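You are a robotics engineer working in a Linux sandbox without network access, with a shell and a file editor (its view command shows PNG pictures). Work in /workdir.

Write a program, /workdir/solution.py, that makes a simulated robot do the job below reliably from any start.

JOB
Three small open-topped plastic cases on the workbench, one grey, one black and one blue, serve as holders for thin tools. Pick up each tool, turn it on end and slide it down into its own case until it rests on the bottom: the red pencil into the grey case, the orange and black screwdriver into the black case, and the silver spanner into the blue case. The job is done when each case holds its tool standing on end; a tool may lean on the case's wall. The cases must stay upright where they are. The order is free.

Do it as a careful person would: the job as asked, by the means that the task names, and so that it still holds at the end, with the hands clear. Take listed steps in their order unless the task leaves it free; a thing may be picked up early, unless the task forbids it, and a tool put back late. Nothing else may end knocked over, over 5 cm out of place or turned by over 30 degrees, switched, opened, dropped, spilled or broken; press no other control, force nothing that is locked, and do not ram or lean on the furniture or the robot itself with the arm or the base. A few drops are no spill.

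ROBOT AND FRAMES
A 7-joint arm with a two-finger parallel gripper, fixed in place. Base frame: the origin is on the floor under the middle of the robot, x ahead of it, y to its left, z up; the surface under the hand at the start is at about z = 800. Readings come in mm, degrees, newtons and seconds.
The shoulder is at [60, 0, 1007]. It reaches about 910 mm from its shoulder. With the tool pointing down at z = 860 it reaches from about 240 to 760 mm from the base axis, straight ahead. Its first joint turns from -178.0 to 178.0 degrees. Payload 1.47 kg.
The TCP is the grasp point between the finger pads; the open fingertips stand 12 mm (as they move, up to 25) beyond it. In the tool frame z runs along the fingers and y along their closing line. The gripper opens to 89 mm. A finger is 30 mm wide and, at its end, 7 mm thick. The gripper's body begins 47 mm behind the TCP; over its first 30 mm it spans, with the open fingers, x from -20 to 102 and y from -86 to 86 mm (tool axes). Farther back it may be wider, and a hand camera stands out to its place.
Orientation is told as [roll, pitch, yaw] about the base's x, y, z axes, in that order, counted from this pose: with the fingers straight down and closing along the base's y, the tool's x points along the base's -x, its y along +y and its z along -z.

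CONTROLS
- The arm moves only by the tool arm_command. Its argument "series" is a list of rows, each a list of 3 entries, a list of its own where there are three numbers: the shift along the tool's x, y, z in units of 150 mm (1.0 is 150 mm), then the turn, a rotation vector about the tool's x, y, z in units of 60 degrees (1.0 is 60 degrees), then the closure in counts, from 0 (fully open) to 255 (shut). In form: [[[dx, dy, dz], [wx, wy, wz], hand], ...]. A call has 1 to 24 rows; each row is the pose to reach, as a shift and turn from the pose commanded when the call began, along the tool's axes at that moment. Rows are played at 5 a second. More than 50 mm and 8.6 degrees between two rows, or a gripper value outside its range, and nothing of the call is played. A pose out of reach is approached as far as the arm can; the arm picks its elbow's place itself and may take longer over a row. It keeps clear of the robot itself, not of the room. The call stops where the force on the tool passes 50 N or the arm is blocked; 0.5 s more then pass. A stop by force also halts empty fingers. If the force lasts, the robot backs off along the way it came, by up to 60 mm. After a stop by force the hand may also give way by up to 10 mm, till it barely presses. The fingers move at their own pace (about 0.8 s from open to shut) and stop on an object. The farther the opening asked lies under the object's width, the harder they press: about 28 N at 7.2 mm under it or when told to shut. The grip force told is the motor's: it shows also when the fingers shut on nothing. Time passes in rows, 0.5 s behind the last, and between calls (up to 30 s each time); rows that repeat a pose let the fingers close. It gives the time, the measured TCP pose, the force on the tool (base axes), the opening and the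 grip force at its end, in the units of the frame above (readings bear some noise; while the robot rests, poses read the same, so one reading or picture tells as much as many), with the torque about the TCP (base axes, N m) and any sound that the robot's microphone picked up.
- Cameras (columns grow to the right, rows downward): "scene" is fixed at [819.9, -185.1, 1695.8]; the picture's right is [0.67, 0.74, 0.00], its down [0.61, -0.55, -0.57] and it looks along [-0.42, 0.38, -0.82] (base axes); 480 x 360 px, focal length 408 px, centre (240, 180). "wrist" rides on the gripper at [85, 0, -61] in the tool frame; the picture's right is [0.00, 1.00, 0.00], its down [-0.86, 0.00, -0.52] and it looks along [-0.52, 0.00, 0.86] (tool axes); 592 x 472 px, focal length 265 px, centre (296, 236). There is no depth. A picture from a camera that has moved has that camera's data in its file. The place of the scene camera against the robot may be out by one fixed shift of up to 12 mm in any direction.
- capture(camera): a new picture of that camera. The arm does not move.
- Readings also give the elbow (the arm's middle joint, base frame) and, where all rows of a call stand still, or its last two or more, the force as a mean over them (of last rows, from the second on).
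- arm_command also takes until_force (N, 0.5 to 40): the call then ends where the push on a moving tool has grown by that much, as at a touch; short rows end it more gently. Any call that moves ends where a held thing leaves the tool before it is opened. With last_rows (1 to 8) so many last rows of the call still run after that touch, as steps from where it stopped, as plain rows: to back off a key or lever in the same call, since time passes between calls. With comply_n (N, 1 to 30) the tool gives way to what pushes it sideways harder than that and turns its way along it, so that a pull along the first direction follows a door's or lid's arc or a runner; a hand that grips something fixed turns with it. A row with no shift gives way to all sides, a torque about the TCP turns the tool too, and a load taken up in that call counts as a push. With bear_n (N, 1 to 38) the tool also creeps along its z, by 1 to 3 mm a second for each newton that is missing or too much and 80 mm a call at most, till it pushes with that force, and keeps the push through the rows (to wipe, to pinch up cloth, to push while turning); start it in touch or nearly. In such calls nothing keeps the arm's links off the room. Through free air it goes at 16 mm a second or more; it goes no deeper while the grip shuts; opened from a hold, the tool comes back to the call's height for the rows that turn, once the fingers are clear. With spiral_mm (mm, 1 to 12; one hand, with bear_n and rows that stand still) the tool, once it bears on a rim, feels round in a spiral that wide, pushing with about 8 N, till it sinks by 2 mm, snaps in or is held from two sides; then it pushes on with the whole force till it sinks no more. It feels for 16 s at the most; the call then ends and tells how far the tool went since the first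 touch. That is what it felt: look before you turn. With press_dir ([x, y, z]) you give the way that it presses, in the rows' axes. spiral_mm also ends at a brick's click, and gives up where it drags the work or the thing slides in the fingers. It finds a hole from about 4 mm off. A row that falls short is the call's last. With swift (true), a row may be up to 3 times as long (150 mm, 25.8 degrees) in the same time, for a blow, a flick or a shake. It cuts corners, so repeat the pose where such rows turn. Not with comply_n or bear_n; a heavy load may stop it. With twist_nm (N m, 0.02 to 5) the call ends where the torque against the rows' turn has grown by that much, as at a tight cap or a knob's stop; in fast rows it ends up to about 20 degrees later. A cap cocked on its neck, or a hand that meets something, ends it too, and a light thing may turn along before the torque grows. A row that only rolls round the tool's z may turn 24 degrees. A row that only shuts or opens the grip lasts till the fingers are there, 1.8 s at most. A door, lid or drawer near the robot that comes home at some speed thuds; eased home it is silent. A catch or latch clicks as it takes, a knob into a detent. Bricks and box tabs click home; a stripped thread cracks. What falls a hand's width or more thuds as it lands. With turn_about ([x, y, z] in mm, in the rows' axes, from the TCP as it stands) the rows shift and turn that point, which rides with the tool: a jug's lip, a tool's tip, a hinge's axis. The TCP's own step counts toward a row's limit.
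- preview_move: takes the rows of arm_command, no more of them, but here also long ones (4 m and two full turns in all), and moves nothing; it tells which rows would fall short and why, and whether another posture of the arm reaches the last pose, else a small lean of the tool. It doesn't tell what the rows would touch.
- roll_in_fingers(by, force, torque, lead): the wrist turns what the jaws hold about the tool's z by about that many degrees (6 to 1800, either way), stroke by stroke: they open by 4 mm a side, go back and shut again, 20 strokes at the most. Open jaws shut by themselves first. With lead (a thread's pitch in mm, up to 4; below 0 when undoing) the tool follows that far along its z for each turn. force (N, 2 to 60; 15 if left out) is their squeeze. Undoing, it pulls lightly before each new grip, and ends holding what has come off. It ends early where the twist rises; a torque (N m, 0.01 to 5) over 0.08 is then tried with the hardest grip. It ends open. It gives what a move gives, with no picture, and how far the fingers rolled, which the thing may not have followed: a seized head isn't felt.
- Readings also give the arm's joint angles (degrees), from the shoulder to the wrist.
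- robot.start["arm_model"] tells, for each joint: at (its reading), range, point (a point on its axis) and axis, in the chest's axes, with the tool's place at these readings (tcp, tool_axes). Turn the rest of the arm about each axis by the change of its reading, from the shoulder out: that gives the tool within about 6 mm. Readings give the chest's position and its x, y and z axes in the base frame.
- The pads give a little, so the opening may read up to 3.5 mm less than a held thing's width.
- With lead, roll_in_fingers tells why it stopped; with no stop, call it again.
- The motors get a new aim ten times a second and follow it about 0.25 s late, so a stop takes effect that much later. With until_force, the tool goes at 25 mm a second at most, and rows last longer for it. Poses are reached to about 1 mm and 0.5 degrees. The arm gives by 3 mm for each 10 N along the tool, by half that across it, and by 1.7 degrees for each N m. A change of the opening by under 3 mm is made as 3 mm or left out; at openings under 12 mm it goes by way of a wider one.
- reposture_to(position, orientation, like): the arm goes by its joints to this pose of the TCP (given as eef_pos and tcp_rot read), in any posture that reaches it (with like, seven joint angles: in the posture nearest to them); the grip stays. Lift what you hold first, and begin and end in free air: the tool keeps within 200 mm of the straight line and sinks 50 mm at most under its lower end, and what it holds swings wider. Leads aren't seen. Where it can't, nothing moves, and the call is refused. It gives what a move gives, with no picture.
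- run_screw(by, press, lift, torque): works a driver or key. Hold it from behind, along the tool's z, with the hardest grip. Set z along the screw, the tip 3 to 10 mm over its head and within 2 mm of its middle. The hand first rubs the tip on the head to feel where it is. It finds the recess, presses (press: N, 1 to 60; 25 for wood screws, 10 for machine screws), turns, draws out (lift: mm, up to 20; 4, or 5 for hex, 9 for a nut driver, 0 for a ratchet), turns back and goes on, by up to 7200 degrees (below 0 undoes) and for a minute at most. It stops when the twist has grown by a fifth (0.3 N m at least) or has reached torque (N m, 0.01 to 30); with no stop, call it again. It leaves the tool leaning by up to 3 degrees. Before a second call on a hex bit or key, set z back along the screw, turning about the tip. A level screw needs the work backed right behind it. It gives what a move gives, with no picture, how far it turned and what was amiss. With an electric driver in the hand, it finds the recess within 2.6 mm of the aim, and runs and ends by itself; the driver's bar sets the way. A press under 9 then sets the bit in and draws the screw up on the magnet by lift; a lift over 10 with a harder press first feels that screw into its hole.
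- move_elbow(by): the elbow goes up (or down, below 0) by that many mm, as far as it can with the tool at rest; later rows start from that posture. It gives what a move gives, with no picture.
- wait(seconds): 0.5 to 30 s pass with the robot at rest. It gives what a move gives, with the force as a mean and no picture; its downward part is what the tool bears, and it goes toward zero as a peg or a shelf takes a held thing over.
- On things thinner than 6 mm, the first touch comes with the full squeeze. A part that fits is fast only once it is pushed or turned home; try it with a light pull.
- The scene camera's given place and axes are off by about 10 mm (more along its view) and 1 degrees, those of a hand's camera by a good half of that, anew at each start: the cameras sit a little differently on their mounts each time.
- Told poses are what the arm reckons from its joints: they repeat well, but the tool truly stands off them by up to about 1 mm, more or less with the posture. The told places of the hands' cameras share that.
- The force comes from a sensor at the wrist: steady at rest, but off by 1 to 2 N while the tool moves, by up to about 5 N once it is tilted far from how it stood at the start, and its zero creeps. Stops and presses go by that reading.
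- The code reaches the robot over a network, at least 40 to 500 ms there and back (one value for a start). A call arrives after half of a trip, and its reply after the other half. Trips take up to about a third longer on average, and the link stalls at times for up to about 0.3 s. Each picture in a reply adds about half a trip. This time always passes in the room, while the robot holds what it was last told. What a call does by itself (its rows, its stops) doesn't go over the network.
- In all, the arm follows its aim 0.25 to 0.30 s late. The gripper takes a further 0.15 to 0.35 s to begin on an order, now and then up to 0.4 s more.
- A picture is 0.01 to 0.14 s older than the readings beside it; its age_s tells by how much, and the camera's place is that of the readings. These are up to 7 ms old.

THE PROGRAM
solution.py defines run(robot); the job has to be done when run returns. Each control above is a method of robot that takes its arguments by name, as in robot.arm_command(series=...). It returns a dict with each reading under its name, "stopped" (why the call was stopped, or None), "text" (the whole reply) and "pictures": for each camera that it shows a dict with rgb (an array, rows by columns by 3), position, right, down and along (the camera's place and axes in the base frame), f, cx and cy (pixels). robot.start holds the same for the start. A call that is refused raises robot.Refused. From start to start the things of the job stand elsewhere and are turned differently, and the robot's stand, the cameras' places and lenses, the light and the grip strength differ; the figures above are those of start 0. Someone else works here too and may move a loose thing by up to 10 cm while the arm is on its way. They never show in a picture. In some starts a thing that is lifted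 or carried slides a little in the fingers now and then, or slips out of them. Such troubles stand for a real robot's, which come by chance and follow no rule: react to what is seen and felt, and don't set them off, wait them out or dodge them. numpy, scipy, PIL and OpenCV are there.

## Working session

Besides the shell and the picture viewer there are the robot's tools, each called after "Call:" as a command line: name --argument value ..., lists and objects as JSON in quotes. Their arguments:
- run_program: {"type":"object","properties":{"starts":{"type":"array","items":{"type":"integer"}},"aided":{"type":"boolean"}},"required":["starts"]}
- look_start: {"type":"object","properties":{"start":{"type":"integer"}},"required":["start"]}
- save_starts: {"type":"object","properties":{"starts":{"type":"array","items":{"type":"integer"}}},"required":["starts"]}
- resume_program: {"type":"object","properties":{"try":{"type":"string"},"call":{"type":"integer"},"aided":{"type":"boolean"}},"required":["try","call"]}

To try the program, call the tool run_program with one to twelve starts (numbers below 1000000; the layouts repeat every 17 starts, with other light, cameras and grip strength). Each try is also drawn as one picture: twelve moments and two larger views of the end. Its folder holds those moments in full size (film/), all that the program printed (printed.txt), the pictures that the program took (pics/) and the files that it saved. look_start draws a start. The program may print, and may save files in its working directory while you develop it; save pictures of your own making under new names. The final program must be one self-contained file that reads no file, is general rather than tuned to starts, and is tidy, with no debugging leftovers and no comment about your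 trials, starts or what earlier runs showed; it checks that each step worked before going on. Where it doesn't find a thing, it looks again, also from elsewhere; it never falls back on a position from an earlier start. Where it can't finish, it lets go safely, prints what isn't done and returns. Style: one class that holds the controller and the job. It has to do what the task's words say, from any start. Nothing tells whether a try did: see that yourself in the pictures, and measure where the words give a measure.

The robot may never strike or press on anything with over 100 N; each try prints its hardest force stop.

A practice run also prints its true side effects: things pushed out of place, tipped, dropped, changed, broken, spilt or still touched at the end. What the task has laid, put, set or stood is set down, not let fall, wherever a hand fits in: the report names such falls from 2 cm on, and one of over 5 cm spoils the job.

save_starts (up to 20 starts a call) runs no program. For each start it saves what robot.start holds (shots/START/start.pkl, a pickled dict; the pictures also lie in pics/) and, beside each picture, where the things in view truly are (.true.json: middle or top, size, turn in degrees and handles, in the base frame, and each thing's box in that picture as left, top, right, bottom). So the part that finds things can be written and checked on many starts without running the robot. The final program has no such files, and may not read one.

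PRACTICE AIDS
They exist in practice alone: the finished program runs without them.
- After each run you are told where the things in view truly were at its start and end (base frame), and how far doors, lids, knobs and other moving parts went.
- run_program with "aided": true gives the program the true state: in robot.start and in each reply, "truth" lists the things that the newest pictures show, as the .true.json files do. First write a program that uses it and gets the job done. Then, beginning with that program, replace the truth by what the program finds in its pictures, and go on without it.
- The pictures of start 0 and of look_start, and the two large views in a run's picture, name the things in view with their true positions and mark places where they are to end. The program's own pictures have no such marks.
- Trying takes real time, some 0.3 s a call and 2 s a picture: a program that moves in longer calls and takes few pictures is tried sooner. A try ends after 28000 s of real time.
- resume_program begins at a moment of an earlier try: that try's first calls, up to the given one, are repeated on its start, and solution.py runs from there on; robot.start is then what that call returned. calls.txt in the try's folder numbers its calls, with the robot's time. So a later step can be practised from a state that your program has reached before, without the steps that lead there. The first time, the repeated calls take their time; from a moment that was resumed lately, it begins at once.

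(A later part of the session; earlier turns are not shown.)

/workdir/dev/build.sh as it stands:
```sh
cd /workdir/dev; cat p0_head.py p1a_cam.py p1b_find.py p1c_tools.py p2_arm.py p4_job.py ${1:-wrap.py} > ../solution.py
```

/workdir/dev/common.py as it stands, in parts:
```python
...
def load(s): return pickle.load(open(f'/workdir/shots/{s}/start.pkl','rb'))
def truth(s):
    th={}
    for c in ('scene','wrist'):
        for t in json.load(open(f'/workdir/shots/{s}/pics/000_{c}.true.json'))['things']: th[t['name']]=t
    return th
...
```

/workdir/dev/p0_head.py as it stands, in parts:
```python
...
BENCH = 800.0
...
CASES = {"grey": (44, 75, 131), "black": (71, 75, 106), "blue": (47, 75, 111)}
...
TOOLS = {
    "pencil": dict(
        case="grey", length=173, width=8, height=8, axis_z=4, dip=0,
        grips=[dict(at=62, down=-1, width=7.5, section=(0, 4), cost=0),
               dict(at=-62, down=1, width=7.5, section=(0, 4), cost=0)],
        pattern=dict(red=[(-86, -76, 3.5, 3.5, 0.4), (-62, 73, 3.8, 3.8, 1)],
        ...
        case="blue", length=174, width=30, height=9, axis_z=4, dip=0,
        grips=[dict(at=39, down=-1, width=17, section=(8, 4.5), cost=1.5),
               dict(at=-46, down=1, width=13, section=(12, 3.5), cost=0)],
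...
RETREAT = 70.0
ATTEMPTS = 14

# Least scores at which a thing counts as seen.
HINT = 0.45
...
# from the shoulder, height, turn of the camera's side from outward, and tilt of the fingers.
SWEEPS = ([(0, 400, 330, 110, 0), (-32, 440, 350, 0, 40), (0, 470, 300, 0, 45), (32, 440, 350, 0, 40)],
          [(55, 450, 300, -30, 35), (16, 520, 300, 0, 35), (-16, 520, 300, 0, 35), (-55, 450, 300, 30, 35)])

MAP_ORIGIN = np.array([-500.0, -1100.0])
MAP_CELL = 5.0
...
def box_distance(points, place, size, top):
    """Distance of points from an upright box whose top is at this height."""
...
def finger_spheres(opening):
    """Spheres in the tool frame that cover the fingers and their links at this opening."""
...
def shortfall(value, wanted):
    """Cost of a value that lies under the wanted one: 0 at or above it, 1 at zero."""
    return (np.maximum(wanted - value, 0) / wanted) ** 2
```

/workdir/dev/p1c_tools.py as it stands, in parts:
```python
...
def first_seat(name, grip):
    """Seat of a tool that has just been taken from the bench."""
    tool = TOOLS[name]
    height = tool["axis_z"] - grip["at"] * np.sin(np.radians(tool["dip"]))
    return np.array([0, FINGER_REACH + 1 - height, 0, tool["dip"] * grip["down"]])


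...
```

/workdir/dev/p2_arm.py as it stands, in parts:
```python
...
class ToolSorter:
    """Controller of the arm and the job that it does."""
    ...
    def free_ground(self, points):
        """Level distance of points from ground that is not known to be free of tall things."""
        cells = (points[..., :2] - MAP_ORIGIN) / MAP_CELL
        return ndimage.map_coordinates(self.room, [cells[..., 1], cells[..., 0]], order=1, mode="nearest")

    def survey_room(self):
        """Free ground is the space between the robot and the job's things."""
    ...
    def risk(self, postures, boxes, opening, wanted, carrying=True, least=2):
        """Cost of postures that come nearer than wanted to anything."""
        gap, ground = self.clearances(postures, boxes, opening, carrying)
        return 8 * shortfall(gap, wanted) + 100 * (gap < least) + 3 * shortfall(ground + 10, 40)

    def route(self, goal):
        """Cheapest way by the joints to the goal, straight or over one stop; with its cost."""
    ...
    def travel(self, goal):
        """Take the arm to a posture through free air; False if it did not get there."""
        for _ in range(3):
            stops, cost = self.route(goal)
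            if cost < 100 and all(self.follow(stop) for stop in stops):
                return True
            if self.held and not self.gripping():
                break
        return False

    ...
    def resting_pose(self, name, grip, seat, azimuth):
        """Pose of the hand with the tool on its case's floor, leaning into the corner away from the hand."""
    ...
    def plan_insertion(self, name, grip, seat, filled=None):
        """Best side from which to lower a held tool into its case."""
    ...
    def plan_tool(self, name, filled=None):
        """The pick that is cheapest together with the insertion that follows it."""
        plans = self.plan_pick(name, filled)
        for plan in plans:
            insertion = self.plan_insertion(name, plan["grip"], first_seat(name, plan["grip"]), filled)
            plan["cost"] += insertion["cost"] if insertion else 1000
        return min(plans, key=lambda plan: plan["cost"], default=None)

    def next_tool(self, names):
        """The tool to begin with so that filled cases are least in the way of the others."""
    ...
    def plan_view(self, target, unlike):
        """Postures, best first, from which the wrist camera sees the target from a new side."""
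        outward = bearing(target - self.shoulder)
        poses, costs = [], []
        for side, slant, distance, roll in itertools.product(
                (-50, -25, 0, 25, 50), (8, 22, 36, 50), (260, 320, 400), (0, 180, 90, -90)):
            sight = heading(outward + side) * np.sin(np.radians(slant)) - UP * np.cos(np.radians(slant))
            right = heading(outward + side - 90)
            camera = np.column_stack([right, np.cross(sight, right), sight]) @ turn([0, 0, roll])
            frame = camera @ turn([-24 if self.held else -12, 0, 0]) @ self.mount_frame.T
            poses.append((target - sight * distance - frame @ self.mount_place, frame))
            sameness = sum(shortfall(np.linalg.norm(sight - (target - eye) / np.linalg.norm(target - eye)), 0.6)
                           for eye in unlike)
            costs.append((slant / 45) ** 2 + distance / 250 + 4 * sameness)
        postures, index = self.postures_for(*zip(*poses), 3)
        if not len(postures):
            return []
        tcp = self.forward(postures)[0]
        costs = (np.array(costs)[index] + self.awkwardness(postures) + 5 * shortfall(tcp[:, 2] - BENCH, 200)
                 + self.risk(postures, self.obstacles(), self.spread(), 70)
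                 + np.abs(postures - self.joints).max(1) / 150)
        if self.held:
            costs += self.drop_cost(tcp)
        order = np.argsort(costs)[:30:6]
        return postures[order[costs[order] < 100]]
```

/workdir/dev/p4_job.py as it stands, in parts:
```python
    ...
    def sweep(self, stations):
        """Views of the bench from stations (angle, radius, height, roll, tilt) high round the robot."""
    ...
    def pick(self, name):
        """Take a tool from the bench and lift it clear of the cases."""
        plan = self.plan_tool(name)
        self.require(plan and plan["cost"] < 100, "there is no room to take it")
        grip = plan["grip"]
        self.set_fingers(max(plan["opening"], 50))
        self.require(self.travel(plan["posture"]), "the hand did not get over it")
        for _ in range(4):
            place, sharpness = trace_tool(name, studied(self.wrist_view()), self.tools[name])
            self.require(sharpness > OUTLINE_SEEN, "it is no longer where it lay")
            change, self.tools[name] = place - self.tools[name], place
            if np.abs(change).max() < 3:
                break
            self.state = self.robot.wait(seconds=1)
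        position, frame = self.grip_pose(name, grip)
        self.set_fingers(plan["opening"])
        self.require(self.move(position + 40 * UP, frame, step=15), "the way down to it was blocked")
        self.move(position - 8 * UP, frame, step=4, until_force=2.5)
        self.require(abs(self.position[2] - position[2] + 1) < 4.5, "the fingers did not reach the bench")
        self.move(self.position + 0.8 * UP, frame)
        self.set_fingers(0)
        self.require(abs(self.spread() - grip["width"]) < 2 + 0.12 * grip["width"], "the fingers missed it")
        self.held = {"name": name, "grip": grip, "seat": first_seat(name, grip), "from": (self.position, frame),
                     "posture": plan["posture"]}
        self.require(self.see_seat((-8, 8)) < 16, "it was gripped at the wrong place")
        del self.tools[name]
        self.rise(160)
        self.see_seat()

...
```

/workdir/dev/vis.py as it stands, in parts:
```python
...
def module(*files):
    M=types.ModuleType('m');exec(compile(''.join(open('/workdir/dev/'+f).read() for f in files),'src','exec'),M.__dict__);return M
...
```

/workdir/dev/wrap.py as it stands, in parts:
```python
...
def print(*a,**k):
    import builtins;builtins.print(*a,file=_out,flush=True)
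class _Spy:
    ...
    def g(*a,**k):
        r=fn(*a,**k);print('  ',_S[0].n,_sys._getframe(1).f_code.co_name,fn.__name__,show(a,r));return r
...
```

```bash
cd /workdir/dev; cat > plan_test.py <<'E'
from vis import *
M=module('p0_head.py','p1a_cam.py','p1b_find.py','p1c_tools.py','p2_arm.py','p4_job.py')
NAMES={'pencil':'pencil','cross screwdriver':'screwdriver','spanner':'spanner','rivet case':'grey','drill bit case':'black','driver bit case':'blue'}
def setup(s,know=True):
    S=M.ToolSorter(types.SimpleNamespace(start=load(s)))
    for n,t in truth(s).items():
        if n in NAMES and know: (S.cases if 'case' in n else S.tools)[NAMES[n]]=np.array([*t['centre'][:2],t['yaw']])
    S.survey_room();return S
if __name__=='__main__':
  for s in range(17):
    S=setup(s,False)
    if s in (0,5,6,16):
      def travel(q):
        st,c=S.route(q);print('    sweep',q.round(),len(st),round(c,1));S.state=dict(S.state,**{'joint angles':q});return False
      S.travel=travel
      for sw in M.SWEEPS: S.sweep(sw)
    S=setup(s);t0=time.time();left=list(M.TOOLS);out=''
    while left:
        n=S.next_tool(left);left.remove(n);p=S.plan_tool(n);g=p['grip'];seat=M.first_seat(n,g);i=S.plan_insertion(n,g,seat)
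        cn=M.TOOLS[n]['case'];c=S.cases[cn];pos,fr=S.resting_pose(n,g,seat,i['azimuth'])
        sp=np.vstack([M.finger_spheres(g['width']),M.HAND_SPHERES]);gap=M.box_distance(pos+sp[:,:3]@fr.T,c,M.CASES[cn],800+M.CASES[cn][2])-sp[:,3]
        out+=' | %s %d %.1f ins %.1f gap %.0f/%.0f'%(n[:4],g['at'],p['cost'],i['cost'],gap[:16].min(),gap[16:].min())
        S.filled.add(n)
    print(s,out,'%.0fs'%(time.time()-t0))
E
python plan_test.py
```

```text
    sweep [  32.  -14.    4.  105.    1.   89. -111.] 2 1.9
    sweep [  6. -36.  -1. 136.  -1.  40.   1.] 2 41.1
    sweep [ 24. -31.  13. 143.  16.  22. -12.] 2 41.7
    sweep [ 63. -36.   5. 136.   6.  40.  -4.] 2 12.9
    sweep [128. -29. -22. 131. -42.  56.  62.] 2 44.7
    sweep [ 71. -17. -16. 126.  -9.  35.   6.] 2 49.0
    sweep [ 44. -18. -21. 126. -12.  36.   9.] 2 97.8
    sweep [ -7. -28. -16. 133.  17.  46. -44.] 2 117.8
0  | span -46 4.1 ins 2.1 gap 8/15 | scre -52 0.3 ins 0.3 gap 34/19 | penc 62 9.7 ins 1.1 gap 2/5 9s
1  | span 39 1.8 ins 0.3 gap 1/11 | scre -52 0.4 ins 0.2 gap 34/16 | penc 62 1.4 ins 0.4 gap 3/14 9s
2  | span -46 1.6 ins 0.5 gap 8/19 | scre 38 3.8 ins 0.6 gap 17/14 | penc -62 8.2 ins 0.5 gap 3/6 9s
3  | penc 62 0.6 ins 0.4 gap 3/8 | scre -52 0.8 ins 0.3 gap 33/30 | span -46 1.2 ins 0.6 gap 6/23 9s
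4  | scre -52 1.3 ins 0.8 gap 34/17 | span 39 2.4 ins 0.6 gap 1/7 | penc -62 1.3 ins 0.9 gap 3/19 5s
    sweep [  78.  -14.    4.  105.    1.   89. -111.] 2 40.8
    sweep [ 48. -36.   2. 136.   3.  40.  -2.] 2 63.8
    sweep [ 77. -31.   6. 144.   8.  22.  -6.] 2 75.8
    sweep [149. -40. -26. 135. -31.  45.  23.] 2 184.1
    sweep [ 77. -50.  51. 132.  33.  51.   6.] 2 234.8
    sweep [131. -19. -29. 126. -17.  36.  12.] 2 235.2
    sweep [ 90. -18. -21. 126. -12.  36.   9.] 2 201.0
    sweep [ 36. -27. -13. 133.  19.  46. -45.] 2 151.1
5  | scre 38 0.3 ins 0.2 gap 17/17 | span -46 1.5 ins 1.3 gap 8/13 | penc 62 0.7 ins 0.4 gap 3/9 5s
    sweep [  54.  -14.  -12.  105.   -3.   89. -107.] 2 29.0
    sweep [  5. -36.   2. 136.   3.  40.  -2.] 2 33.8
    sweep [ 27. -31.  13. 144.  16.  22. -12.] 2 48.3
    sweep [ 66. -36.   5. 136.   6.  40.  -4.] 2 59.3
    sweep [132. -29. -22. 131. -42.  56.  62.] 2 72.3
    sweep [ 74. -17. -16. 126.  -9.  35.   6.] 2 148.5
    sweep [ 48. -18. -21. 126. -12.  36.   9.] 2 160.5
    sweep [ -7. -27. -13. 133.  19.  46. -45.] 2 78.1
6  | scre 38 0.4 ins 0.4 gap 17/13 | penc -62 4.2 ins 0.3 gap 3/25 | span 39 2.6 ins 0.6 gap -1/20 5s
7  | penc 62 0.6 ins 0.4 gap 3/4 | scre -52 0.3 ins 0.2 gap 33/26 | span 39 2.2 ins 0.5 gap 1/7 5s
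8  | penc 62 0.8 ins 0.5 gap 3/12 | scre 38 0.9 ins 1.0 gap 16/19 | span -46 0.4 ins 0.3 gap 6/25 5s
9  | penc -62 1.0 ins 0.7 gap 3/5 | span 39 6.2 ins 4.4 gap -1/3 | scre -52 3.0 ins 2.9 gap 34/16 5s
10  | scre -52 0.8 ins 0.5 gap 33/27 | penc 62 4.4 ins 0.4 gap 3/4 | span -46 2.0 ins 1.9 gap 8/16 5s
11  | penc 62 1.1 ins 0.6 gap 2/23 | span 39 3.3 ins 1.7 gap -0/3 | scre -52 0.6 ins 0.4 gap 34/21 7s
12  | scre -52 0.3 ins 0.3 gap 33/25 | penc -62 2.2 ins 0.5 gap 3/5 | span 39 5.6 ins 4.0 gap 1/7 9s
13  | scre -52 0.6 ins 0.7 gap 33/24 | span -46 1.0 ins 0.8 gap 8/15 | penc 62 0.6 ins 0.4 gap 3/10 5s
14  | span -46 3.0 ins 2.8 gap 8/14 | penc -62 8.8 ins 7.1 gap 3/24 | scre -52 0.3 ins 0.2 gap 34/22 5s
15  | span 39 2.8 ins 1.1 gap 1/6 | scre 38 0.9 ins 0.5 gap 17/13 | penc -62 2.5 ins 0.4 gap 2/5 6s
    sweep [  -9.  -14.   -6.  105.   -2.   89. -109.] 2 31.9
    sweep [ -8. -42. -30. 134. -37.  48.  27.] 2 32.6
    sweep [  3. -32. -19. 143. -24.  24.  17.] 2 44.9
    sweep [ 16. -36.   0. 136.   0.  40.  -0.] 2 55.4
    sweep [ 35. -27.  10. 133. -21.  47.  47.] 2 66.5
    sweep [ 10. -17. -10. 126.  -5.  35.   4.] 2 148.6
    sweep [ -9. -18. -21. 126. -12.  36.   9.] 2 158.9
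    sweep [-90. -27.   8. 132.  33.  51. -56.] 2 78.3
16  | span -46 0.5 ins 0.3 gap 7/20 | scre 38 0.7 ins 0.7 gap 17/13 | penc 62 0.4 ins 0.4 gap 3/15 6s
```

```bash
cd /workdir/dev; python - <<'E'
s=open('p0_head.py').read()
a=s.index('SWEEPS = ');b=s.index('MAP_ORIGIN =')
s=s[:a]+'''SWEEPS = ([(0, 400, 340, 110, 0), (-32, 460, 350, 0, 28), (0, 500, 310, 0, 33), (32, 460, 350, 0, 28)],
          [(55, 450, 300, -30, 25), (16, 520, 300, 0, 22), (-16, 520, 300, 0, 22), (-55, 450, 300, 30, 25)])

'''+s[b:]
s=s.replace("at=39, down=-1, width=17","at=40, down=-1, width=17.5")
s=s.replace("ATTEMPTS = 14\n","ATTEMPTS = 14\nBLOCKED = 1000.0\n")
open('p0_head.py','w').write(s)
s=open('p2_arm.py').read()
s=s.replace('''        return ndimage.map_coordinates(self.room, [cells[..., 1], cells[..., 0]], order=1, mode="nearest")
''','''        low = ndimage.map_coordinates(self.room, [cells[..., 1], cells[..., 0]], order=1, mode="nearest")
        high = np.minimum(points[..., 2] - BENCH + 280, 600)
        return np.maximum(low, high - np.linalg.norm(points[..., :2] - self.shoulder[:2], axis=-1))
''')
s=s.replace("100 * (gap < least) + 3 * shortfall(ground + 10, 40)","BLOCKED * (gap < least) + np.minimum(3 * shortfall(ground + 10, 40), 100)")
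s=s.replace("cost < 100","cost < BLOCKED").replace("100 * ~","BLOCKED * ~").replace("] < 100]","] < BLOCKED]").replace("else 1000","else BLOCKED")
open('p2_arm.py','w').write(s)
s=open('p4_job.py').read()
s=s.replace('["cost"] < 100','["cost"] < BLOCKED')
open('p4_job.py','w').write(s)
E
grep -n "100\b" p2_arm.py p4_job.py; python plan_test.py | head -22; sh build.sh
```

```text
p2_arm.py:120:        seeds = self.random.uniform([-25, -10, -35, 60, -140, 40, -160], [25, 45, 35, 130, 140, 100, 160],
p2_arm.py:199:        return 8 * shortfall(gap, wanted) + BLOCKED * (gap < least) + np.minimum(3 * shortfall(ground + 10, 40), 100)
p2_arm.py:249:        count = int((np.abs(goal - start) / [50, 40, 50, 40, 50, 40, 100]).max()) + 1
    sweep [  32.  -14.    4.  103.    1.   91. -111.] 1 -0.2
    sweep [ -3. -24.   6. 121.   4.  55.  -3.] 1 0.2
    sweep [ 13. -21.  21. 126.  13.  41.  -9.] 1 -0.2
    sweep [ 39. -27.  23. 121.  16.  57. -12.] 1 -0.2
    sweep [124. -23. -21. 123. -28.  62.  51.] 1 0.3
    sweep [ 73. -10. -19. 112.  -4.  55.   3.] 2 2.2
    sweep [ 45. -10. -23. 112.  -5.  55.   4.] 2 2.3
    sweep [  7. -25. -26. 125.   2.  56. -31.] 2 2.1
0  | span -46 4.1 ins 2.1 gap 8/15 | scre -52 0.3 ins 0.3 gap 34/19 | penc 62 9.7 ins 1.1 gap 2/5 5s
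1  | span 40 1.8 ins 0.3 gap 2/11 | scre -52 0.4 ins 0.2 gap 34/16 | penc 62 1.4 ins 0.4 gap 3/14 6s
2  | span -46 1.6 ins 0.5 gap 8/19 | scre 38 3.8 ins 0.6 gap 17/14 | penc -62 8.2 ins 0.5 gap 3/6 6s
3  | penc 62 0.6 ins 0.4 gap 3/8 | scre -52 0.8 ins 0.3 gap 33/30 | span -46 1.2 ins 0.6 gap 6/23 6s
4  | scre -52 1.3 ins 0.8 gap 34/17 | span 40 2.4 ins 0.6 gap 2/8 | penc -62 1.3 ins 0.9 gap 3/19 7s
    sweep [  78.  -14.    4.  103.    1.   91. -111.] 1 -0.2
    sweep [ 37. -25.  11. 121.   7.  56.  -6.] 1 0.2
    sweep [ 71. -20.  11. 126.   6.  40.  -5.] 1 -0.1
    sweep [149. -28. -26. 120. -18.  57.  13.] 2 8.6
    sweep [ 74. -43.  52. 123.  29.  62.   8.] 2 1600.8
    sweep [138. -11. -35. 112.  -9.  55.   6.] 2 1483.7
    sweep [ 92. -10. -23. 112.  -5.  55.   4.] 2 2.7
    sweep [ 54. -25. -26. 125.   2.  56. -31.] 2 2.1
5  | scre 38 0.3 ins 0.2 gap 17/17 | span -46 1.5 ins 1.3 gap 8/13 | penc 62 0.7 ins 0.4 gap 3/9 6s
```

Call:
run_program --starts '[41,6]' --aided true

```text
start 41: the program ran to its end; ended at 205 s after 122 calls; force stops 0; side effects: none; picture: runs/008_start41/film.png
truly, at the start (base frame, mm): pencil middle [409.0, 212.0, 804.0], turned 165.0 degrees; rivet case middle [647.0, -316.0, 865.0], turned -121.0 degrees; cross screwdriver middle [512.0, 31.0, 815.0], turned -88.0 degrees; drill bit case middle [692.0, -35.0, 853.0], turned -42.0 degrees; spanner middle [427.0, -323.0, 804.0], turned 42.0 degrees; driver bit case middle [592.0, 183.0, 855.0], turned 97.0 degrees
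truly, at the end (base frame, mm): pencil middle [675.0, -320.0, 890.0], turned 13.0 degrees; rivet case middle [647.0, -316.0, 865.0], turned -121.0 degrees; cross screwdriver middle [703.0, -34.0, 890.0], turned -172.0 degrees; drill bit case middle [692.0, -35.0, 853.0], turned -42.0 degrees; spanner middle [614.0, 198.0, 890.0], turned 54.0 degrees; driver bit case middle [592.0, 183.0, 855.0], turned 97.0 degrees

start 6: the program ran to its end; ended at 258 s after 149 calls; force stops 0; side effects: none; picture: runs/008_start6/film.png
truly, at the start (base frame, mm): pencil middle [81.0, 512.0, 804.0], turned -98.0 degrees; rivet case middle [639.0, 426.0, 865.0], turned 11.0 degrees; cross screwdriver middle [288.0, 390.0, 815.0], turned -171.0 degrees; drill bit case middle [229.0, 658.0, 853.0], turned 154.0 degrees; spanner middle [527.0, 169.0, 804.0], turned 177.0 degrees; driver bit case middle [398.0, 504.0, 855.0], turned -161.0 degrees
truly, at the end (base frame, mm): pencil middle [646.0, 455.0, 890.0], turned 61.0 degrees; rivet case middle [640.0, 426.0, 865.0], turned 10.0 degrees; cross screwdriver middle [223.0, 682.0, 906.0], turned 105.0 degrees; drill bit case middle [229.0, 657.0, 853.0], turned 154.0 degrees; spanner middle [404.0, 534.0, 890.0], turned 68.0 degrees; driver bit case middle [398.0, 504.0, 855.0], turned -161.0 degrees; hand brush middle [176.0, 855.0, 839.0], turned -141.0 degrees
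```

```bash
cd /workdir; cat runs/008_start41/dev.txt; cat runs/008_start6/dev.txt
```

```text
   13 survey calibrate (5, (array([-6.2, -0.8, -1.6,  0.3, -0.4,  0. ]), 2603))
   13 survey find_case grey err [2.6 0.4 0.2] 0.81
   13 survey find_case black err [ 0.2 -0.8  0.7] 0.90
   13 survey find_case blue err [-0.  -0.7  0.5] 0.95
   13 survey find_tool pencil err [ 1.3 -2.4  0.8] 0.53
   13 survey find_tool screwdriver err [ 1.  -0.5 -1.2] 0.84
   13 survey find_tool spanner err [ 1.9 -0.6  0.4] 0.87
   14 survey find_case grey err [ 42.6  -9.2 -66.5] 0.48
   14 survey find_case black err [33.4 -8.8 -1.8] 0.75
   14 survey find_case blue err [30.2  0.1 -0.2] 0.82
   16 seek_case find_case grey err [-2.2 -1.6 -0.1] 0.80
   17 <lambda> find_tool pencil err [-1.3  7.6  0. ] 0.90
   20 seek_tool find_tool pencil err [ 1.5 -1.5  0.8] 0.93
   20 seek_tool trace_tool pencil err [ 1.3 -1.2  0.5] 0.69
   23 pick trace_tool pencil err [ 1.4 -1.3  0.4] 0.61
   29 see_seat trace_held pencil 62 seat [ 1.7 21.8 -0.6 -0.1] 0.74 err [-0.4 -0.5 -0.1] tilt 0 w 7.7
   31 see_seat trace_held pencil 62 seat [ 3.1 21.9 -0.4 -0.5] 0.78 err [ 0.9 -0.8 -0.3] tilt 0 w 7.7
   37 see_seat trace_held pencil 62 seat [ 3.6 21.6  1.   0.4] 0.73 err [0.4 1.1 0.1] tilt 91 w 7.7
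   38 case_has_moved find_case grey err [-5.1 -8.4  1.1] 0.70
   41 insert foot_height 4.6
   50 seek_case find_case grey err [-0.4 -3.5 -0.9] 0.70
   50 stands_in_case showing_tool pencil 222 tilt 82 z [804.0, 975.0]
   52 seek_case find_case black err [ 10.2 -11.7  -0.1] 0.40
   54 seek_case find_case black err [-0.9 -1.3 -1.5] 0.81
   56 seek_tool find_tool screwdriver err [ 1.  -0.5 -1.2] 0.87
   56 seek_tool trace_tool screwdriver err [-0.2 -0.  -0.4] 0.91
   59 pick trace_tool screwdriver err [-0.   1.4 -0.4] 0.74
   65 see_seat trace_held screwdriver -52 seat [-0.8 10.5 -1.3  2.6] 0.59 err [ 0.5 -1.6  3.5] tilt 0 w 33.6
   67 see_seat trace_held screwdriver -52 seat [-1.1 10.5 -1.   2.9] 0.64 err [ 0.4 -0.4  4.6] tilt 0 w 33.6
   73 see_seat trace_held screwdriver -52 seat [-0.  10.4 -0.5  3. ] 0.63 err [ 0.7 -0.5  3.8] tilt 87 w 33.6
   74 case_has_moved find_case black err [-1.2 -3.5 -1.3] 0.78
   77 insert foot_height 5.0
   86 seek_case find_case black err [-0.7 -2.5 -0.8] 0.79
   86 stands_in_case showing_tool screwdriver 940 tilt 52 z [799.0, 981.0]
   88 seek_case find_case blue err [-0.3 -3.9 -0.7] 0.84
   91 seek_tool find_tool spanner err [ 1.1 -1.2  0.6] 0.85
   91 seek_tool trace_tool spanner err [ 0.9 -0.5  0.9] 0.96
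   94 pick trace_tool spanner err [ 0.8 -0.9  0.8] 0.74
   100 see_seat trace_held spanner 40 seat [ 0.7 19.8 -0.7 -0.1] 0.70 err [ 0.8  1.1 -1.2] tilt 1 w 18.4
   102 see_seat trace_held spanner 40 seat [ 0.6 19.8 -0.1  0.2] 0.70 err [ 0.8  1.5 -1.2] tilt 1 w 18.4
   107 see_seat trace_held spanner 40 seat [ 1.3 19.7 -0.2 -0. ] 0.60 err [ 1.1  1.6 -2.4] tilt 90 w 18.4
   108 case_has_moved find_case blue err [-1.4  3.5  0.2] 0.78
   111 insert foot_height 5.1
   120 seek_case find_case blue err [33.3  2.6 -5.8] 0.43
   122 seek_case find_case blue err [-1.  -2.5  1.1] 0.78
   122 stands_in_case showing_tool spanner 204 tilt 79 z [803.0, 976.0]
The pencil stands in the grey case.
The screwdriver stands in the black case.
The spanner stands in the blue case.
time 205.1 calls 122 cpu 33.435595208
   10 survey calibrate (5, (array([ 0.4,  2.1, -4.3, -0.1,  0. ,  0.6]), 3163))
   10 survey find_case grey err [ 2.5  2.4 -0.3] 0.85
   10 survey find_case black err [ 1.6 -0.8  0.6] 0.82
   10 survey find_case blue err [2.1 2.3 0. ] 1.04
   10 survey find_tool pencil err [1.7 2.4 0.4] 0.93
   10 survey find_tool screwdriver err [1.9 1.4 0.2] 0.87
   10 survey find_tool spanner err [2.4 2.9 0.4] 0.86
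   11 survey find_case grey err [-22.1  -2.3  -1.2] 0.41
   11 survey find_case black err [ 9.6 16.2 -0.3] 0.87
   11 survey find_case blue err [11.5  6.3 -0.5] 0.84
   13 seek_case find_case grey err [ 3.1 -0.8  0.5] 0.77
   16 seek_tool find_tool pencil err [0.7 2.5 0.4] 0.94
   16 seek_tool trace_tool pencil err [0.8 1.5 0.3] 0.91
   20 pick trace_tool pencil err [2.  1.5 0.3] 0.71
   26 see_seat trace_held pencil 62 seat [ 2.1 22.1 -1.8 -0.5] 0.86 err [ 0.9 -2.1 -0.6] tilt 6 w 7.2
   28 see_seat trace_held pencil 62 seat [ 3.2 22.1 -1.7 -0.8] 1.08 err [ 1.7 -2.  -0.9] tilt 6 w 7.2
   34 see_seat trace_held pencil 62 seat [ 3.6 21.1 -0.8  0.6] 0.83 err [ 2.4 -0.4 -0.7] tilt 91 w 7.2
   35 case_has_moved find_case grey err [-107.8  -27.    -4.4] 0.48
   38 insert foot_height 6.2
   47 seek_case find_case grey err [2.  3.3 1.8] 0.71
   47 stands_in_case showing_tool pencil 117 tilt 84 z [804.0, 976.0]
   50 seek_case find_case black err [-0.1  1.5 -0.1] 0.82
   53 seek_tool find_tool screwdriver err [2.9 1.5 0.2] 0.89
   53 seek_tool trace_tool screwdriver err [2.3 1.1 0.1] 0.98
   57 pick trace_tool screwdriver err [ 1.4 -0.3  0.1] 0.79
Setback with the screwdriver: the fingers missed it.
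   68 seek_case find_case black err [-0.3  0.7  0.2] 0.81
   70 seek_tool find_tool screwdriver err [ 3.9  2.3 -2.2] 0.83
   70 seek_tool trace_tool screwdriver err [ 2.6  0.4 -1.7] 0.92
   72 seek_tool find_tool screwdriver err [ 4.2  1.3 -1.4] 0.89
   72 seek_tool trace_tool screwdriver err [ 2.2  0.5 -0.7] 1.02
   75 pick trace_tool screwdriver err [ 1.1  0.4 -0.5] 0.74
   81 see_seat trace_held screwdriver 38 seat [ 0.  15.7 -1.5 -2.7] 0.43 err [-1.  -1.3  2.5] tilt 0 w 6.1
   83 see_seat trace_held screwdriver 38 seat [ 2.  13.6 -0.6 -1. ] 0.50 err [ 0.5 -0.3  1.4] tilt 0 w 6.1
   89 see_seat trace_held screwdriver 38 seat [ 2.8 13.6  1.1 -1.2] 0.57 err [2.3 1.3 2.2] tilt 91 w 6.1
   90 case_has_moved find_case black err [ 0.3  5.5 -0.5] 0.82
   93 insert foot_height 6.7
   103 seek_case find_case black err [0.3 0.5 0.8] 0.74
   103 stands_in_case showing_tool screwdriver 153 tilt 82 z [803.0, 1009.0]
   105 seek_case find_case blue err [-1.2 -0.2 -0.5] 0.89
   107 seek_tool find_tool spanner err [ 2.3  1.9 -0.4] 0.87
   107 seek_tool trace_tool spanner err [ 1.6  0.9 -0.1] 1.04
   110 pick trace_tool spanner err [1.1 0.9 0.7] 0.77
   116 see_seat trace_held spanner 40 seat [-0.2 21.6 -2.4 -0.9] 0.78 err [-1.6 -0.6 -0.7] tilt 1 w 17.9
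   118 see_seat trace_held spanner 40 seat [ 1.1 20.1 -1.7 -0.2] 0.76 err [-0.4  0.9 -1.6] tilt 1 w 17.9
   127 see_seat trace_held spanner 40 seat [ 2.9 20.1 -1.8  0.6] 0.70 err [ 1.7  0.3 -1.5] tilt 90 w 17.9
   128 case_has_moved find_case blue err [-21.4   6.2  89.7] 0.66
   132 seek_case find_case blue err [ 0.4  2.  -1.6] 0.85
   137 see_seat trace_held spanner 40 seat [ 3.1 20.3 -1.6  1.5] 0.77 err [ 1.5  0.4 -1.9] tilt 90 w 17.9
   138 case_has_moved find_case blue err [ 2.3 -4.  -1.6] 0.84
   141 insert foot_height 6.2
   149 seek_case find_case blue err [-0.2  1.7 -2.2] 0.83
   149 stands_in_case showing_tool spanner 603 tilt 83 z [803.0, 978.0]
The pencil stands in the grey case.
The screwdriver stands in the black case.
The spanner stands in the blue case.
time 257.4 calls 149 cpu 38.129989237
```

View /workdir/runs/008_start6/film.png

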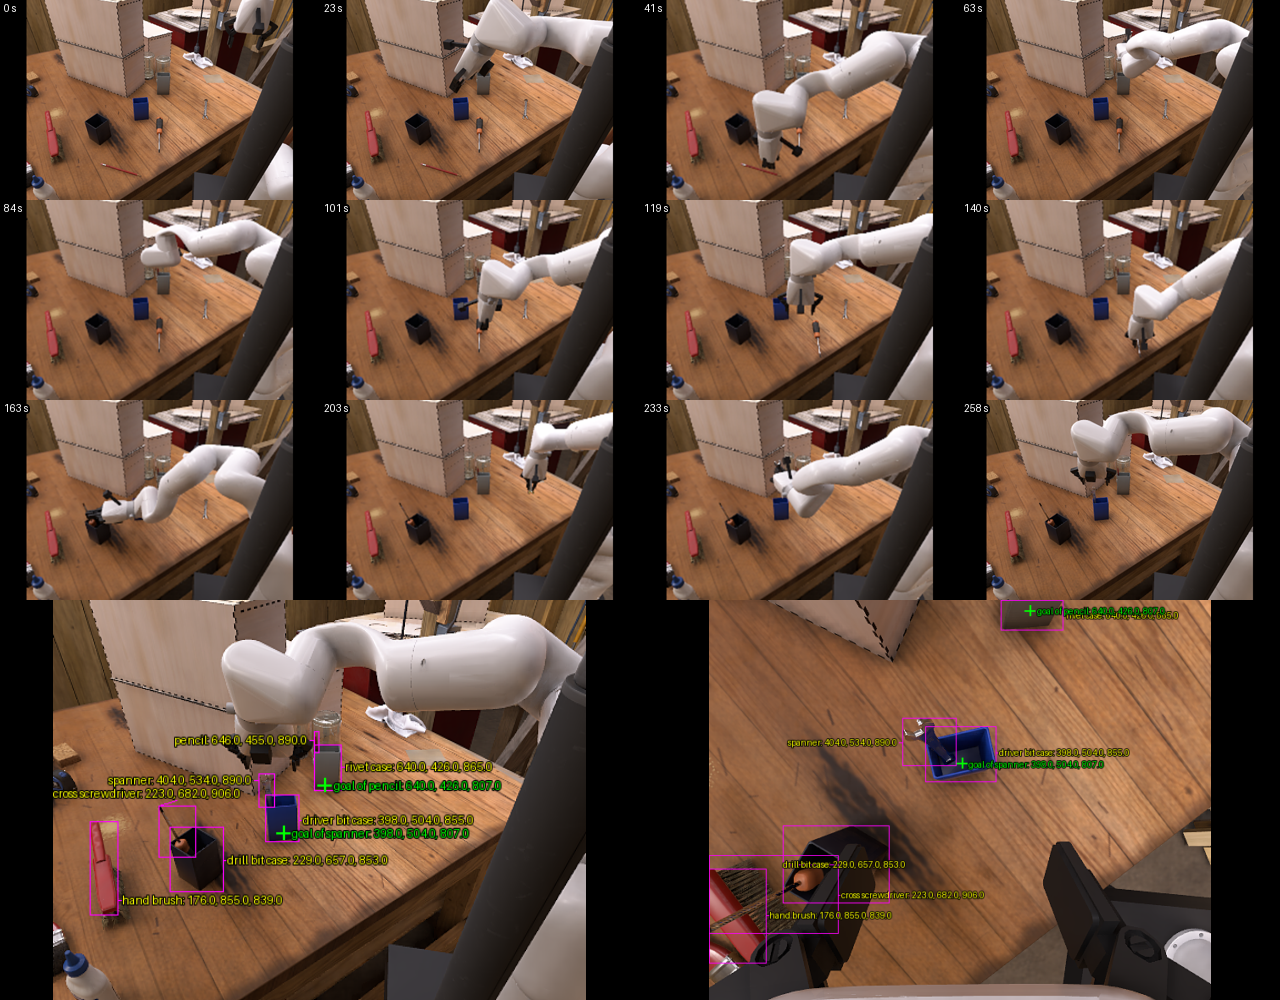

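```bash
cd /workdir; ls; ls dev; wc -l dev/p*.py dev/wrap.py; cat dev/build.sh; cat dev/p0_head.py dev/p1a_cam.py
```

```text
dev
pics
runs
shots
solution.py
start0
view
__pycache__
a1.py
a2.py
a3.py
a4.py
a5.py
b1.py
b2.py
b3.py
b4.py
b5.py
b6.py
b7.py
b8.py
b9.py
bench_T.pkl
build.sh
c1.py
c2.py
cal.pkl
common.py
explib.py
old
p0_head.py
p1a_cam.py
p1b_find.py
p1c_tools.py
p2_arm.py
p3_stub.py
p4_aided.py
p4_job.py
plan_test.py
summ1.py
tile.py
vis.py
wrap.py
  145 dev/p0_head.py
  107 dev/p1a_cam.py
  124 dev/p1b_find.py
  213 dev/p1c_tools.py
  391 dev/p2_arm.py
    6 dev/p3_stub.py
   86 dev/p4_aided.py
  280 dev/p4_job.py
   24 dev/plan_test.py
   62 dev/wrap.py
 1438 total
cd /workdir/dev; cat p0_head.py p1a_cam.py p1b_find.py p1c_tools.py p2_arm.py p4_job.py ${1:-wrap.py} > ../solution.py
"""Stand the pencil, the screwdriver and the spanner on end in their cases.

Each tool is taken from above near one end, the hand is turned level so that the tool hangs
upright, and the tool is lowered into its case until it touches the bottom. Things are found
with the wrist camera, which is first calibrated on the grain of the bench.
Units are mm, degrees and newtons; places are in the robot's base frame.
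"""
import itertools
import warnings

import cv2
import numpy as np
from scipy import ndimage, optimize, spatial
from scipy.spatial.transform import Rotation

UP = np.array([0.0, 0.0, 1.0])
HAND_DOWN = np.diag([-1.0, 1.0, -1.0])
BENCH = 800.0
FULL_OPENING = 88.8
FINGER_REACH = 25.0

# Outer size of each case: across, along, height.
CASES = {"grey": (44, 75, 131), "black": (71, 75, 106), "blue": (47, 75, 111)}
CASE_WALL = 3.0
CASE_FLOOR = 4.0

# Places along a tool are counted from its middle towards its head (point or open jaw).
# On the bench its axis is axis_z high at the middle and dips towards the head.
# A grip has: its place, the end that goes down (+1 is the head), the width between the fingers,
# the section of what goes into the case (half the flat part, corner radius) and a cost.
# Patterns are bands of colour seen from above: from, to, half widths at both ends, strength.
TOOLS = {
    "pencil": dict(
        case="grey", length=173, width=8, height=8, axis_z=4, dip=0,
        grips=[dict(at=62, down=-1, width=7.5, section=(0, 4), cost=0),
               dict(at=-62, down=1, width=7.5, section=(0, 4), cost=0)],
        pattern=dict(red=[(-86, -76, 3.5, 3.5, 0.4), (-62, 73, 3.8, 3.8, 1)],
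                     shiny=[(-76, -62, 3, 3, 0.8)])),
    "screwdriver": dict(
        case="black", length=204, width=34, height=31, axis_z=12.5, dip=3.5,
        grips=[dict(at=-52, down=1, width=33, section=(0, 14), cost=0),
               dict(at=38, down=-1, width=6, section=(0, 18), cost=0)],
        pattern=dict(orange=[(-104, -88, 10, 16, 0.7), (-25, 0, 12, 13, 0.7)],
                     neutral=[(-88, -48, 16, 16, 1), (-48, -25, 16, 12, 1), (0, 101, 3, 3, 0.9)])),
    "spanner": dict(
        case="blue", length=174, width=30, height=9, axis_z=4, dip=0,
        grips=[dict(at=40, down=-1, width=17.5, section=(8, 4.5), cost=1.5),
               dict(at=-46, down=1, width=13, section=(12, 3.5), cost=0)],
        pattern=dict(neutral=[(-88, -82, 4, 10, 1), (-82, -72, 10.5, 10.5, 1), (-72, -66, 10, 6.5, 1),
                              (-66, 20, 5.5, 6, 1), (20, 60, 6, 7.5, 1), (60, 70, 7.5, 14.5, 1),
                              (70, 84, 14.5, 12, 1), (-83, -71, 6, 6, 0.3), (69, 87, 6.5, 6.5, 0.1)],
                     orange=[], red=[])),
}

# Spheres (x, y, z, radius) in the tool frame that cover the gripper, its camera and the wrist.
HAND_SPHERES = np.array(
    [(0, y, -55, 23) for y in (-30, 0, 30)] + [(0, y, -92, 32) for y in (-25, 25)]
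    + [(0, 0, -128, 44), (0, 0, -170, 47), (0, 0, -215, 49), (0, 0, -260, 51)]
    + [(-38, 0, -100, 30), (86, 0, -66, 24), (55, 0, -100, 15)], float)
MAST = np.array([-90.0, 170.0])

HOVER = 70.0
ABOVE_RIM = 40.0
LEAN = 5.0
RETREAT = 70.0
ATTEMPTS = 14
BLOCKED = 1000.0

# Least scores at which a thing counts as seen.
HINT = 0.45
CASE_SEEN = 0.55
PATTERN_SEEN = 0.62
OUTLINE_SEEN = 0.35
TOOL_SHOWING = 40.0

# Stations of the hand for looking over the bench: angle from the scene camera's aim, distance
# from the shoulder, height, turn of the camera's side from outward, and tilt of the fingers.
SWEEPS = ([(0, 400, 340, 110, 0), (-32, 460, 350, 0, 28), (0, 500, 310, 0, 33), (32, 460, 350, 0, 28)],
          [(55, 450, 300, -30, 25), (16, 520, 300, 0, 22), (-16, 520, 300, 0, 22), (-55, 450, 300, 30, 25)])

MAP_ORIGIN = np.array([-500.0, -1100.0])
MAP_CELL = 5.0
MAP_SHAPE = (440, 340)


# ---------------------------------------------------------------- geometry

def heading(angle):
    """Level unit vector(s) at this angle from the x axis."""
    a = np.radians(angle)
    return np.stack([np.cos(a), np.sin(a), np.zeros_like(a)], -1)


def bearing(vector):
    return np.degrees(np.arctan2(vector[1], vector[0]))


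def wrap(angle, period=360.0):
    return (angle + period / 2) % period - period / 2


def turn(vector):
    """Rotation matrix of a rotation vector in degrees."""
    return Rotation.from_rotvec(vector, degrees=True).as_matrix()


def hand_frame(azimuth, tilt):
    """Tool axes with the camera's side towards azimuth and the fingers raised that way by tilt."""
    c, s = np.cos(np.radians(tilt)), np.sin(np.radians(tilt))
    x, z = heading(azimuth) * c + UP * s, heading(azimuth) * s - UP * c
    return np.column_stack([x, np.cross(z, x), z])


def footprint(place, size):
    """Corners of a rectangle of this size at place = (x, y, yaw)."""
    u, v = heading(place[2])[:2] * size[0] / 2, heading(place[2] + 90)[:2] * size[1] / 2
    return np.asarray(place[:2]) + np.array([u + v, v - u, -u - v, u - v])


def box_distance(points, place, size, top):
    """Distance of points from an upright box whose top is at this height."""
    offset = points[..., :2] - np.asarray(place[:2])
    gaps = np.stack([np.abs(offset @ heading(place[2])[:2]) - size[0] / 2,
                     np.abs(offset @ heading(place[2] + 90)[:2]) - size[1] / 2,
                     points[..., 2] - top], -1)
    return np.linalg.norm(np.maximum(gaps, 0), axis=-1) + np.minimum(gaps.max(-1), 0)


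def finger_tip(opening):
    """How far the fingertips stand beyond the TCP at this opening."""
    return FINGER_REACH - 55 + np.sqrt(55 ** 2 - (opening / 2 - 9) ** 2)


def finger_spheres(opening):
    """Spheres in the tool frame that cover the fingers and their links at this opening."""
    half, tip = opening / 2, finger_tip(opening)
    one_side = [(x, half + y, tip - back, r) for x in (-9, 9)
                for y, back, r in ((4, 7, 7), (6, 22, 9), (12, 40, 12))]
    one_side += [(0, half + 22, tip - 56, 17), (0, 42 + 0.6 * half, -45, 18)]
    return np.array([(x, side * y, z, r) for x, y, z, r in one_side for side in (-1, 1)])


def shortfall(value, wanted):
    """Cost of a value that lies under the wanted one: 0 at or above it, 1 at zero."""
    return (np.maximum(wanted - value, 0) / wanted) ** 2


# ---------------------------------------------------------------- pictures
# A view is a dict with rgb, the camera's place and axes (columns: right, down, along), its
# focal length and centre, and a mask of the pixels that the hand does not cover.

def make_view(picture):
    return dict(rgb=np.asarray(picture["rgb"]), place=np.array(picture["position"], float),
                axes=np.column_stack([picture["right"], picture["down"], picture["along"]]),
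                focal=picture["f"], centre=np.array([picture["cx"], picture["cy"]]) - 0.5,
                open=np.ones(np.shape(picture["rgb"])[:2], np.uint8))


def remounted(view, error):
    """The view with its camera shifted and turned on its mount by error (own axes)."""
    return dict(view, place=view["place"] + view["axes"] @ error[:3], axes=view["axes"] @ turn(error[3:]))


def project(view, points):
    """Pixels and depths of points; what lies behind the camera lands far outside the picture."""
    local = (points - view["place"]) @ view["axes"]
    depth = np.maximum(local[..., 2], 1e-3)
    return np.clip(view["centre"] + view["focal"] * local[..., :2] / depth[..., None], -9000, 9000), depth


def back_project(view, pixels, height):
    """Points at this height that show at the pixels."""
    rays = (np.asarray(pixels) - view["centre"]) / view["focal"]
    rays = np.concatenate([rays, np.ones_like(rays[..., :1])], -1) @ view["axes"].T
    return view["place"] + rays * (height - view["place"][2]) / np.minimum(rays[..., 2:], -1e-3)


def sample(image, pixels):
    """Values of an image at a two-dimensional array of pixels; zero outside of it."""
    return cv2.remap(image, np.float32(pixels), None, cv2.INTER_LINEAR)


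def grid(origin, cell, shape, height):
    x, y = np.meshgrid(origin[0] + cell * np.arange(shape[1]), origin[1] + cell * np.arange(shape[0]))
    return np.stack([x, y, np.full(x.shape, height)], -1)


def top_view(view, points, reach=950):
    """The picture laid out on a level grid of points, and where that shows something."""
    pixels, _ = project(view, points)
    seen = sample(view["open"] * 255, pixels) == 255
    return sample(view["rgb"], pixels), seen & (np.linalg.norm(points - view["place"], axis=-1) < reach)


def grain_features(view):
    """Distinct spots of the bench: their pixels, their places and their descriptors."""
    cell = max(view["place"][2] - BENCH, 250) / view["focal"]
    origin = back_project(view, view["centre"], BENCH)[:2] - 320 * cell
    image, seen = top_view(view, grid(origin, cell, (640, 640), BENCH), reach=2.2 * cell * view["focal"])
    grey = np.log(cv2.cvtColor(image, cv2.COLOR_RGB2GRAY) + np.float32(10))
    grey = np.uint8(np.clip(128 + 500 * (grey - cv2.GaussianBlur(grey, (0, 0), 10)), 0, 255))
    keys, descriptors = cv2.SIFT_create(2500, contrastThreshold=0.01).detectAndCompute(
        grey, cv2.erode(np.uint8(seen), np.ones((13, 13), np.uint8)))
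    places = np.array([[*(origin + cell * (np.array(k.pt) - 0.25)), BENCH] for k in keys]).reshape(-1, 3)
    return project(view, places)[0], places, descriptors


def match_features(first, second, gate):
    """Pixels of the spots that two views share, among those that lie within gate of each other."""
    if min(len(first[1]), len(second[1])) < 2:
        return np.zeros((0, 2)), np.zeros((0, 2))
    near = np.uint8(spatial.distance.cdist(first[1], second[1]) < gate)
    pairs = [(m[0].queryIdx, m[0].trainIdx) for m in cv2.BFMatcher().knnMatch(first[2], second[2], 2, mask=near)
             if len(m) == 2 and m[0].distance < 0.75 * m[1].distance]
    pairs = np.array(pairs, int).reshape(-1, 2)
    return first[0][pairs[:, 0]], second[0][pairs[:, 1]]


def calibrate(views):
    """Mounting error of the camera that makes the views agree, and how many spots then do."""
    features = [grain_features(view) for view in views]
    matches = [(i, j, *match_features(features[i], features[j], 70))
               for i, j in itertools.combinations(range(len(views)), 2)]

    def mismatch(guess):
        moved = [remounted(view, guess) for view in views]
        return np.vstack([project(moved[j], back_project(moved[i], a, BENCH))[0] - b
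                          for i, j, a, b in matches])

    def residuals(guess):
        return np.concatenate([mismatch(guess).ravel(), guess / [8, 8, 8, 1, 1, 1]])

    guess = np.zeros(6)
    for scale in (8, 2, 0.6):
        guess = optimize.least_squares(residuals, guess, loss="cauchy", f_scale=scale).x
    return guess, int((np.linalg.norm(mismatch(guess), axis=1) < 1.5).sum())


def hide_hand(view):
    """Mark the pixels that the gripper covers in a view of the wrist camera."""
    position, frame, opening = view["hand"]
    view["open"] = np.ones_like(view["open"])
    half = opening / 2
    tip = finger_tip(opening) + 1
    blocks = [((-17, 17), (side * (half - 1), side * (half + 9)), (tip - 45, tip)) for side in (-1, 1)]
    blocks += [((-17, 17), (side * (half + 3), side * (half + 16)), (tip - 50, tip - 12)) for side in (-1, 1)]
    blocks += [((-17, 17), (side * (half + 3), side * (half + 32)), (-55, tip - 38)) for side in (-1, 1)]
    blocks += [((-17, 17), (side * (half + 10), side * (half + 52)), (-55, -36)) for side in (-1, 1)]
    blocks.append(((-20, 20), (-56, 56), (-55, -45)))
    for block in blocks:
        pixels, _ = project(view, position + np.array(list(itertools.product(*block))) @ frame.T)
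        cv2.fillConvexPoly(view["open"], cv2.convexHull(np.int32(np.round(pixels))), 0)
```

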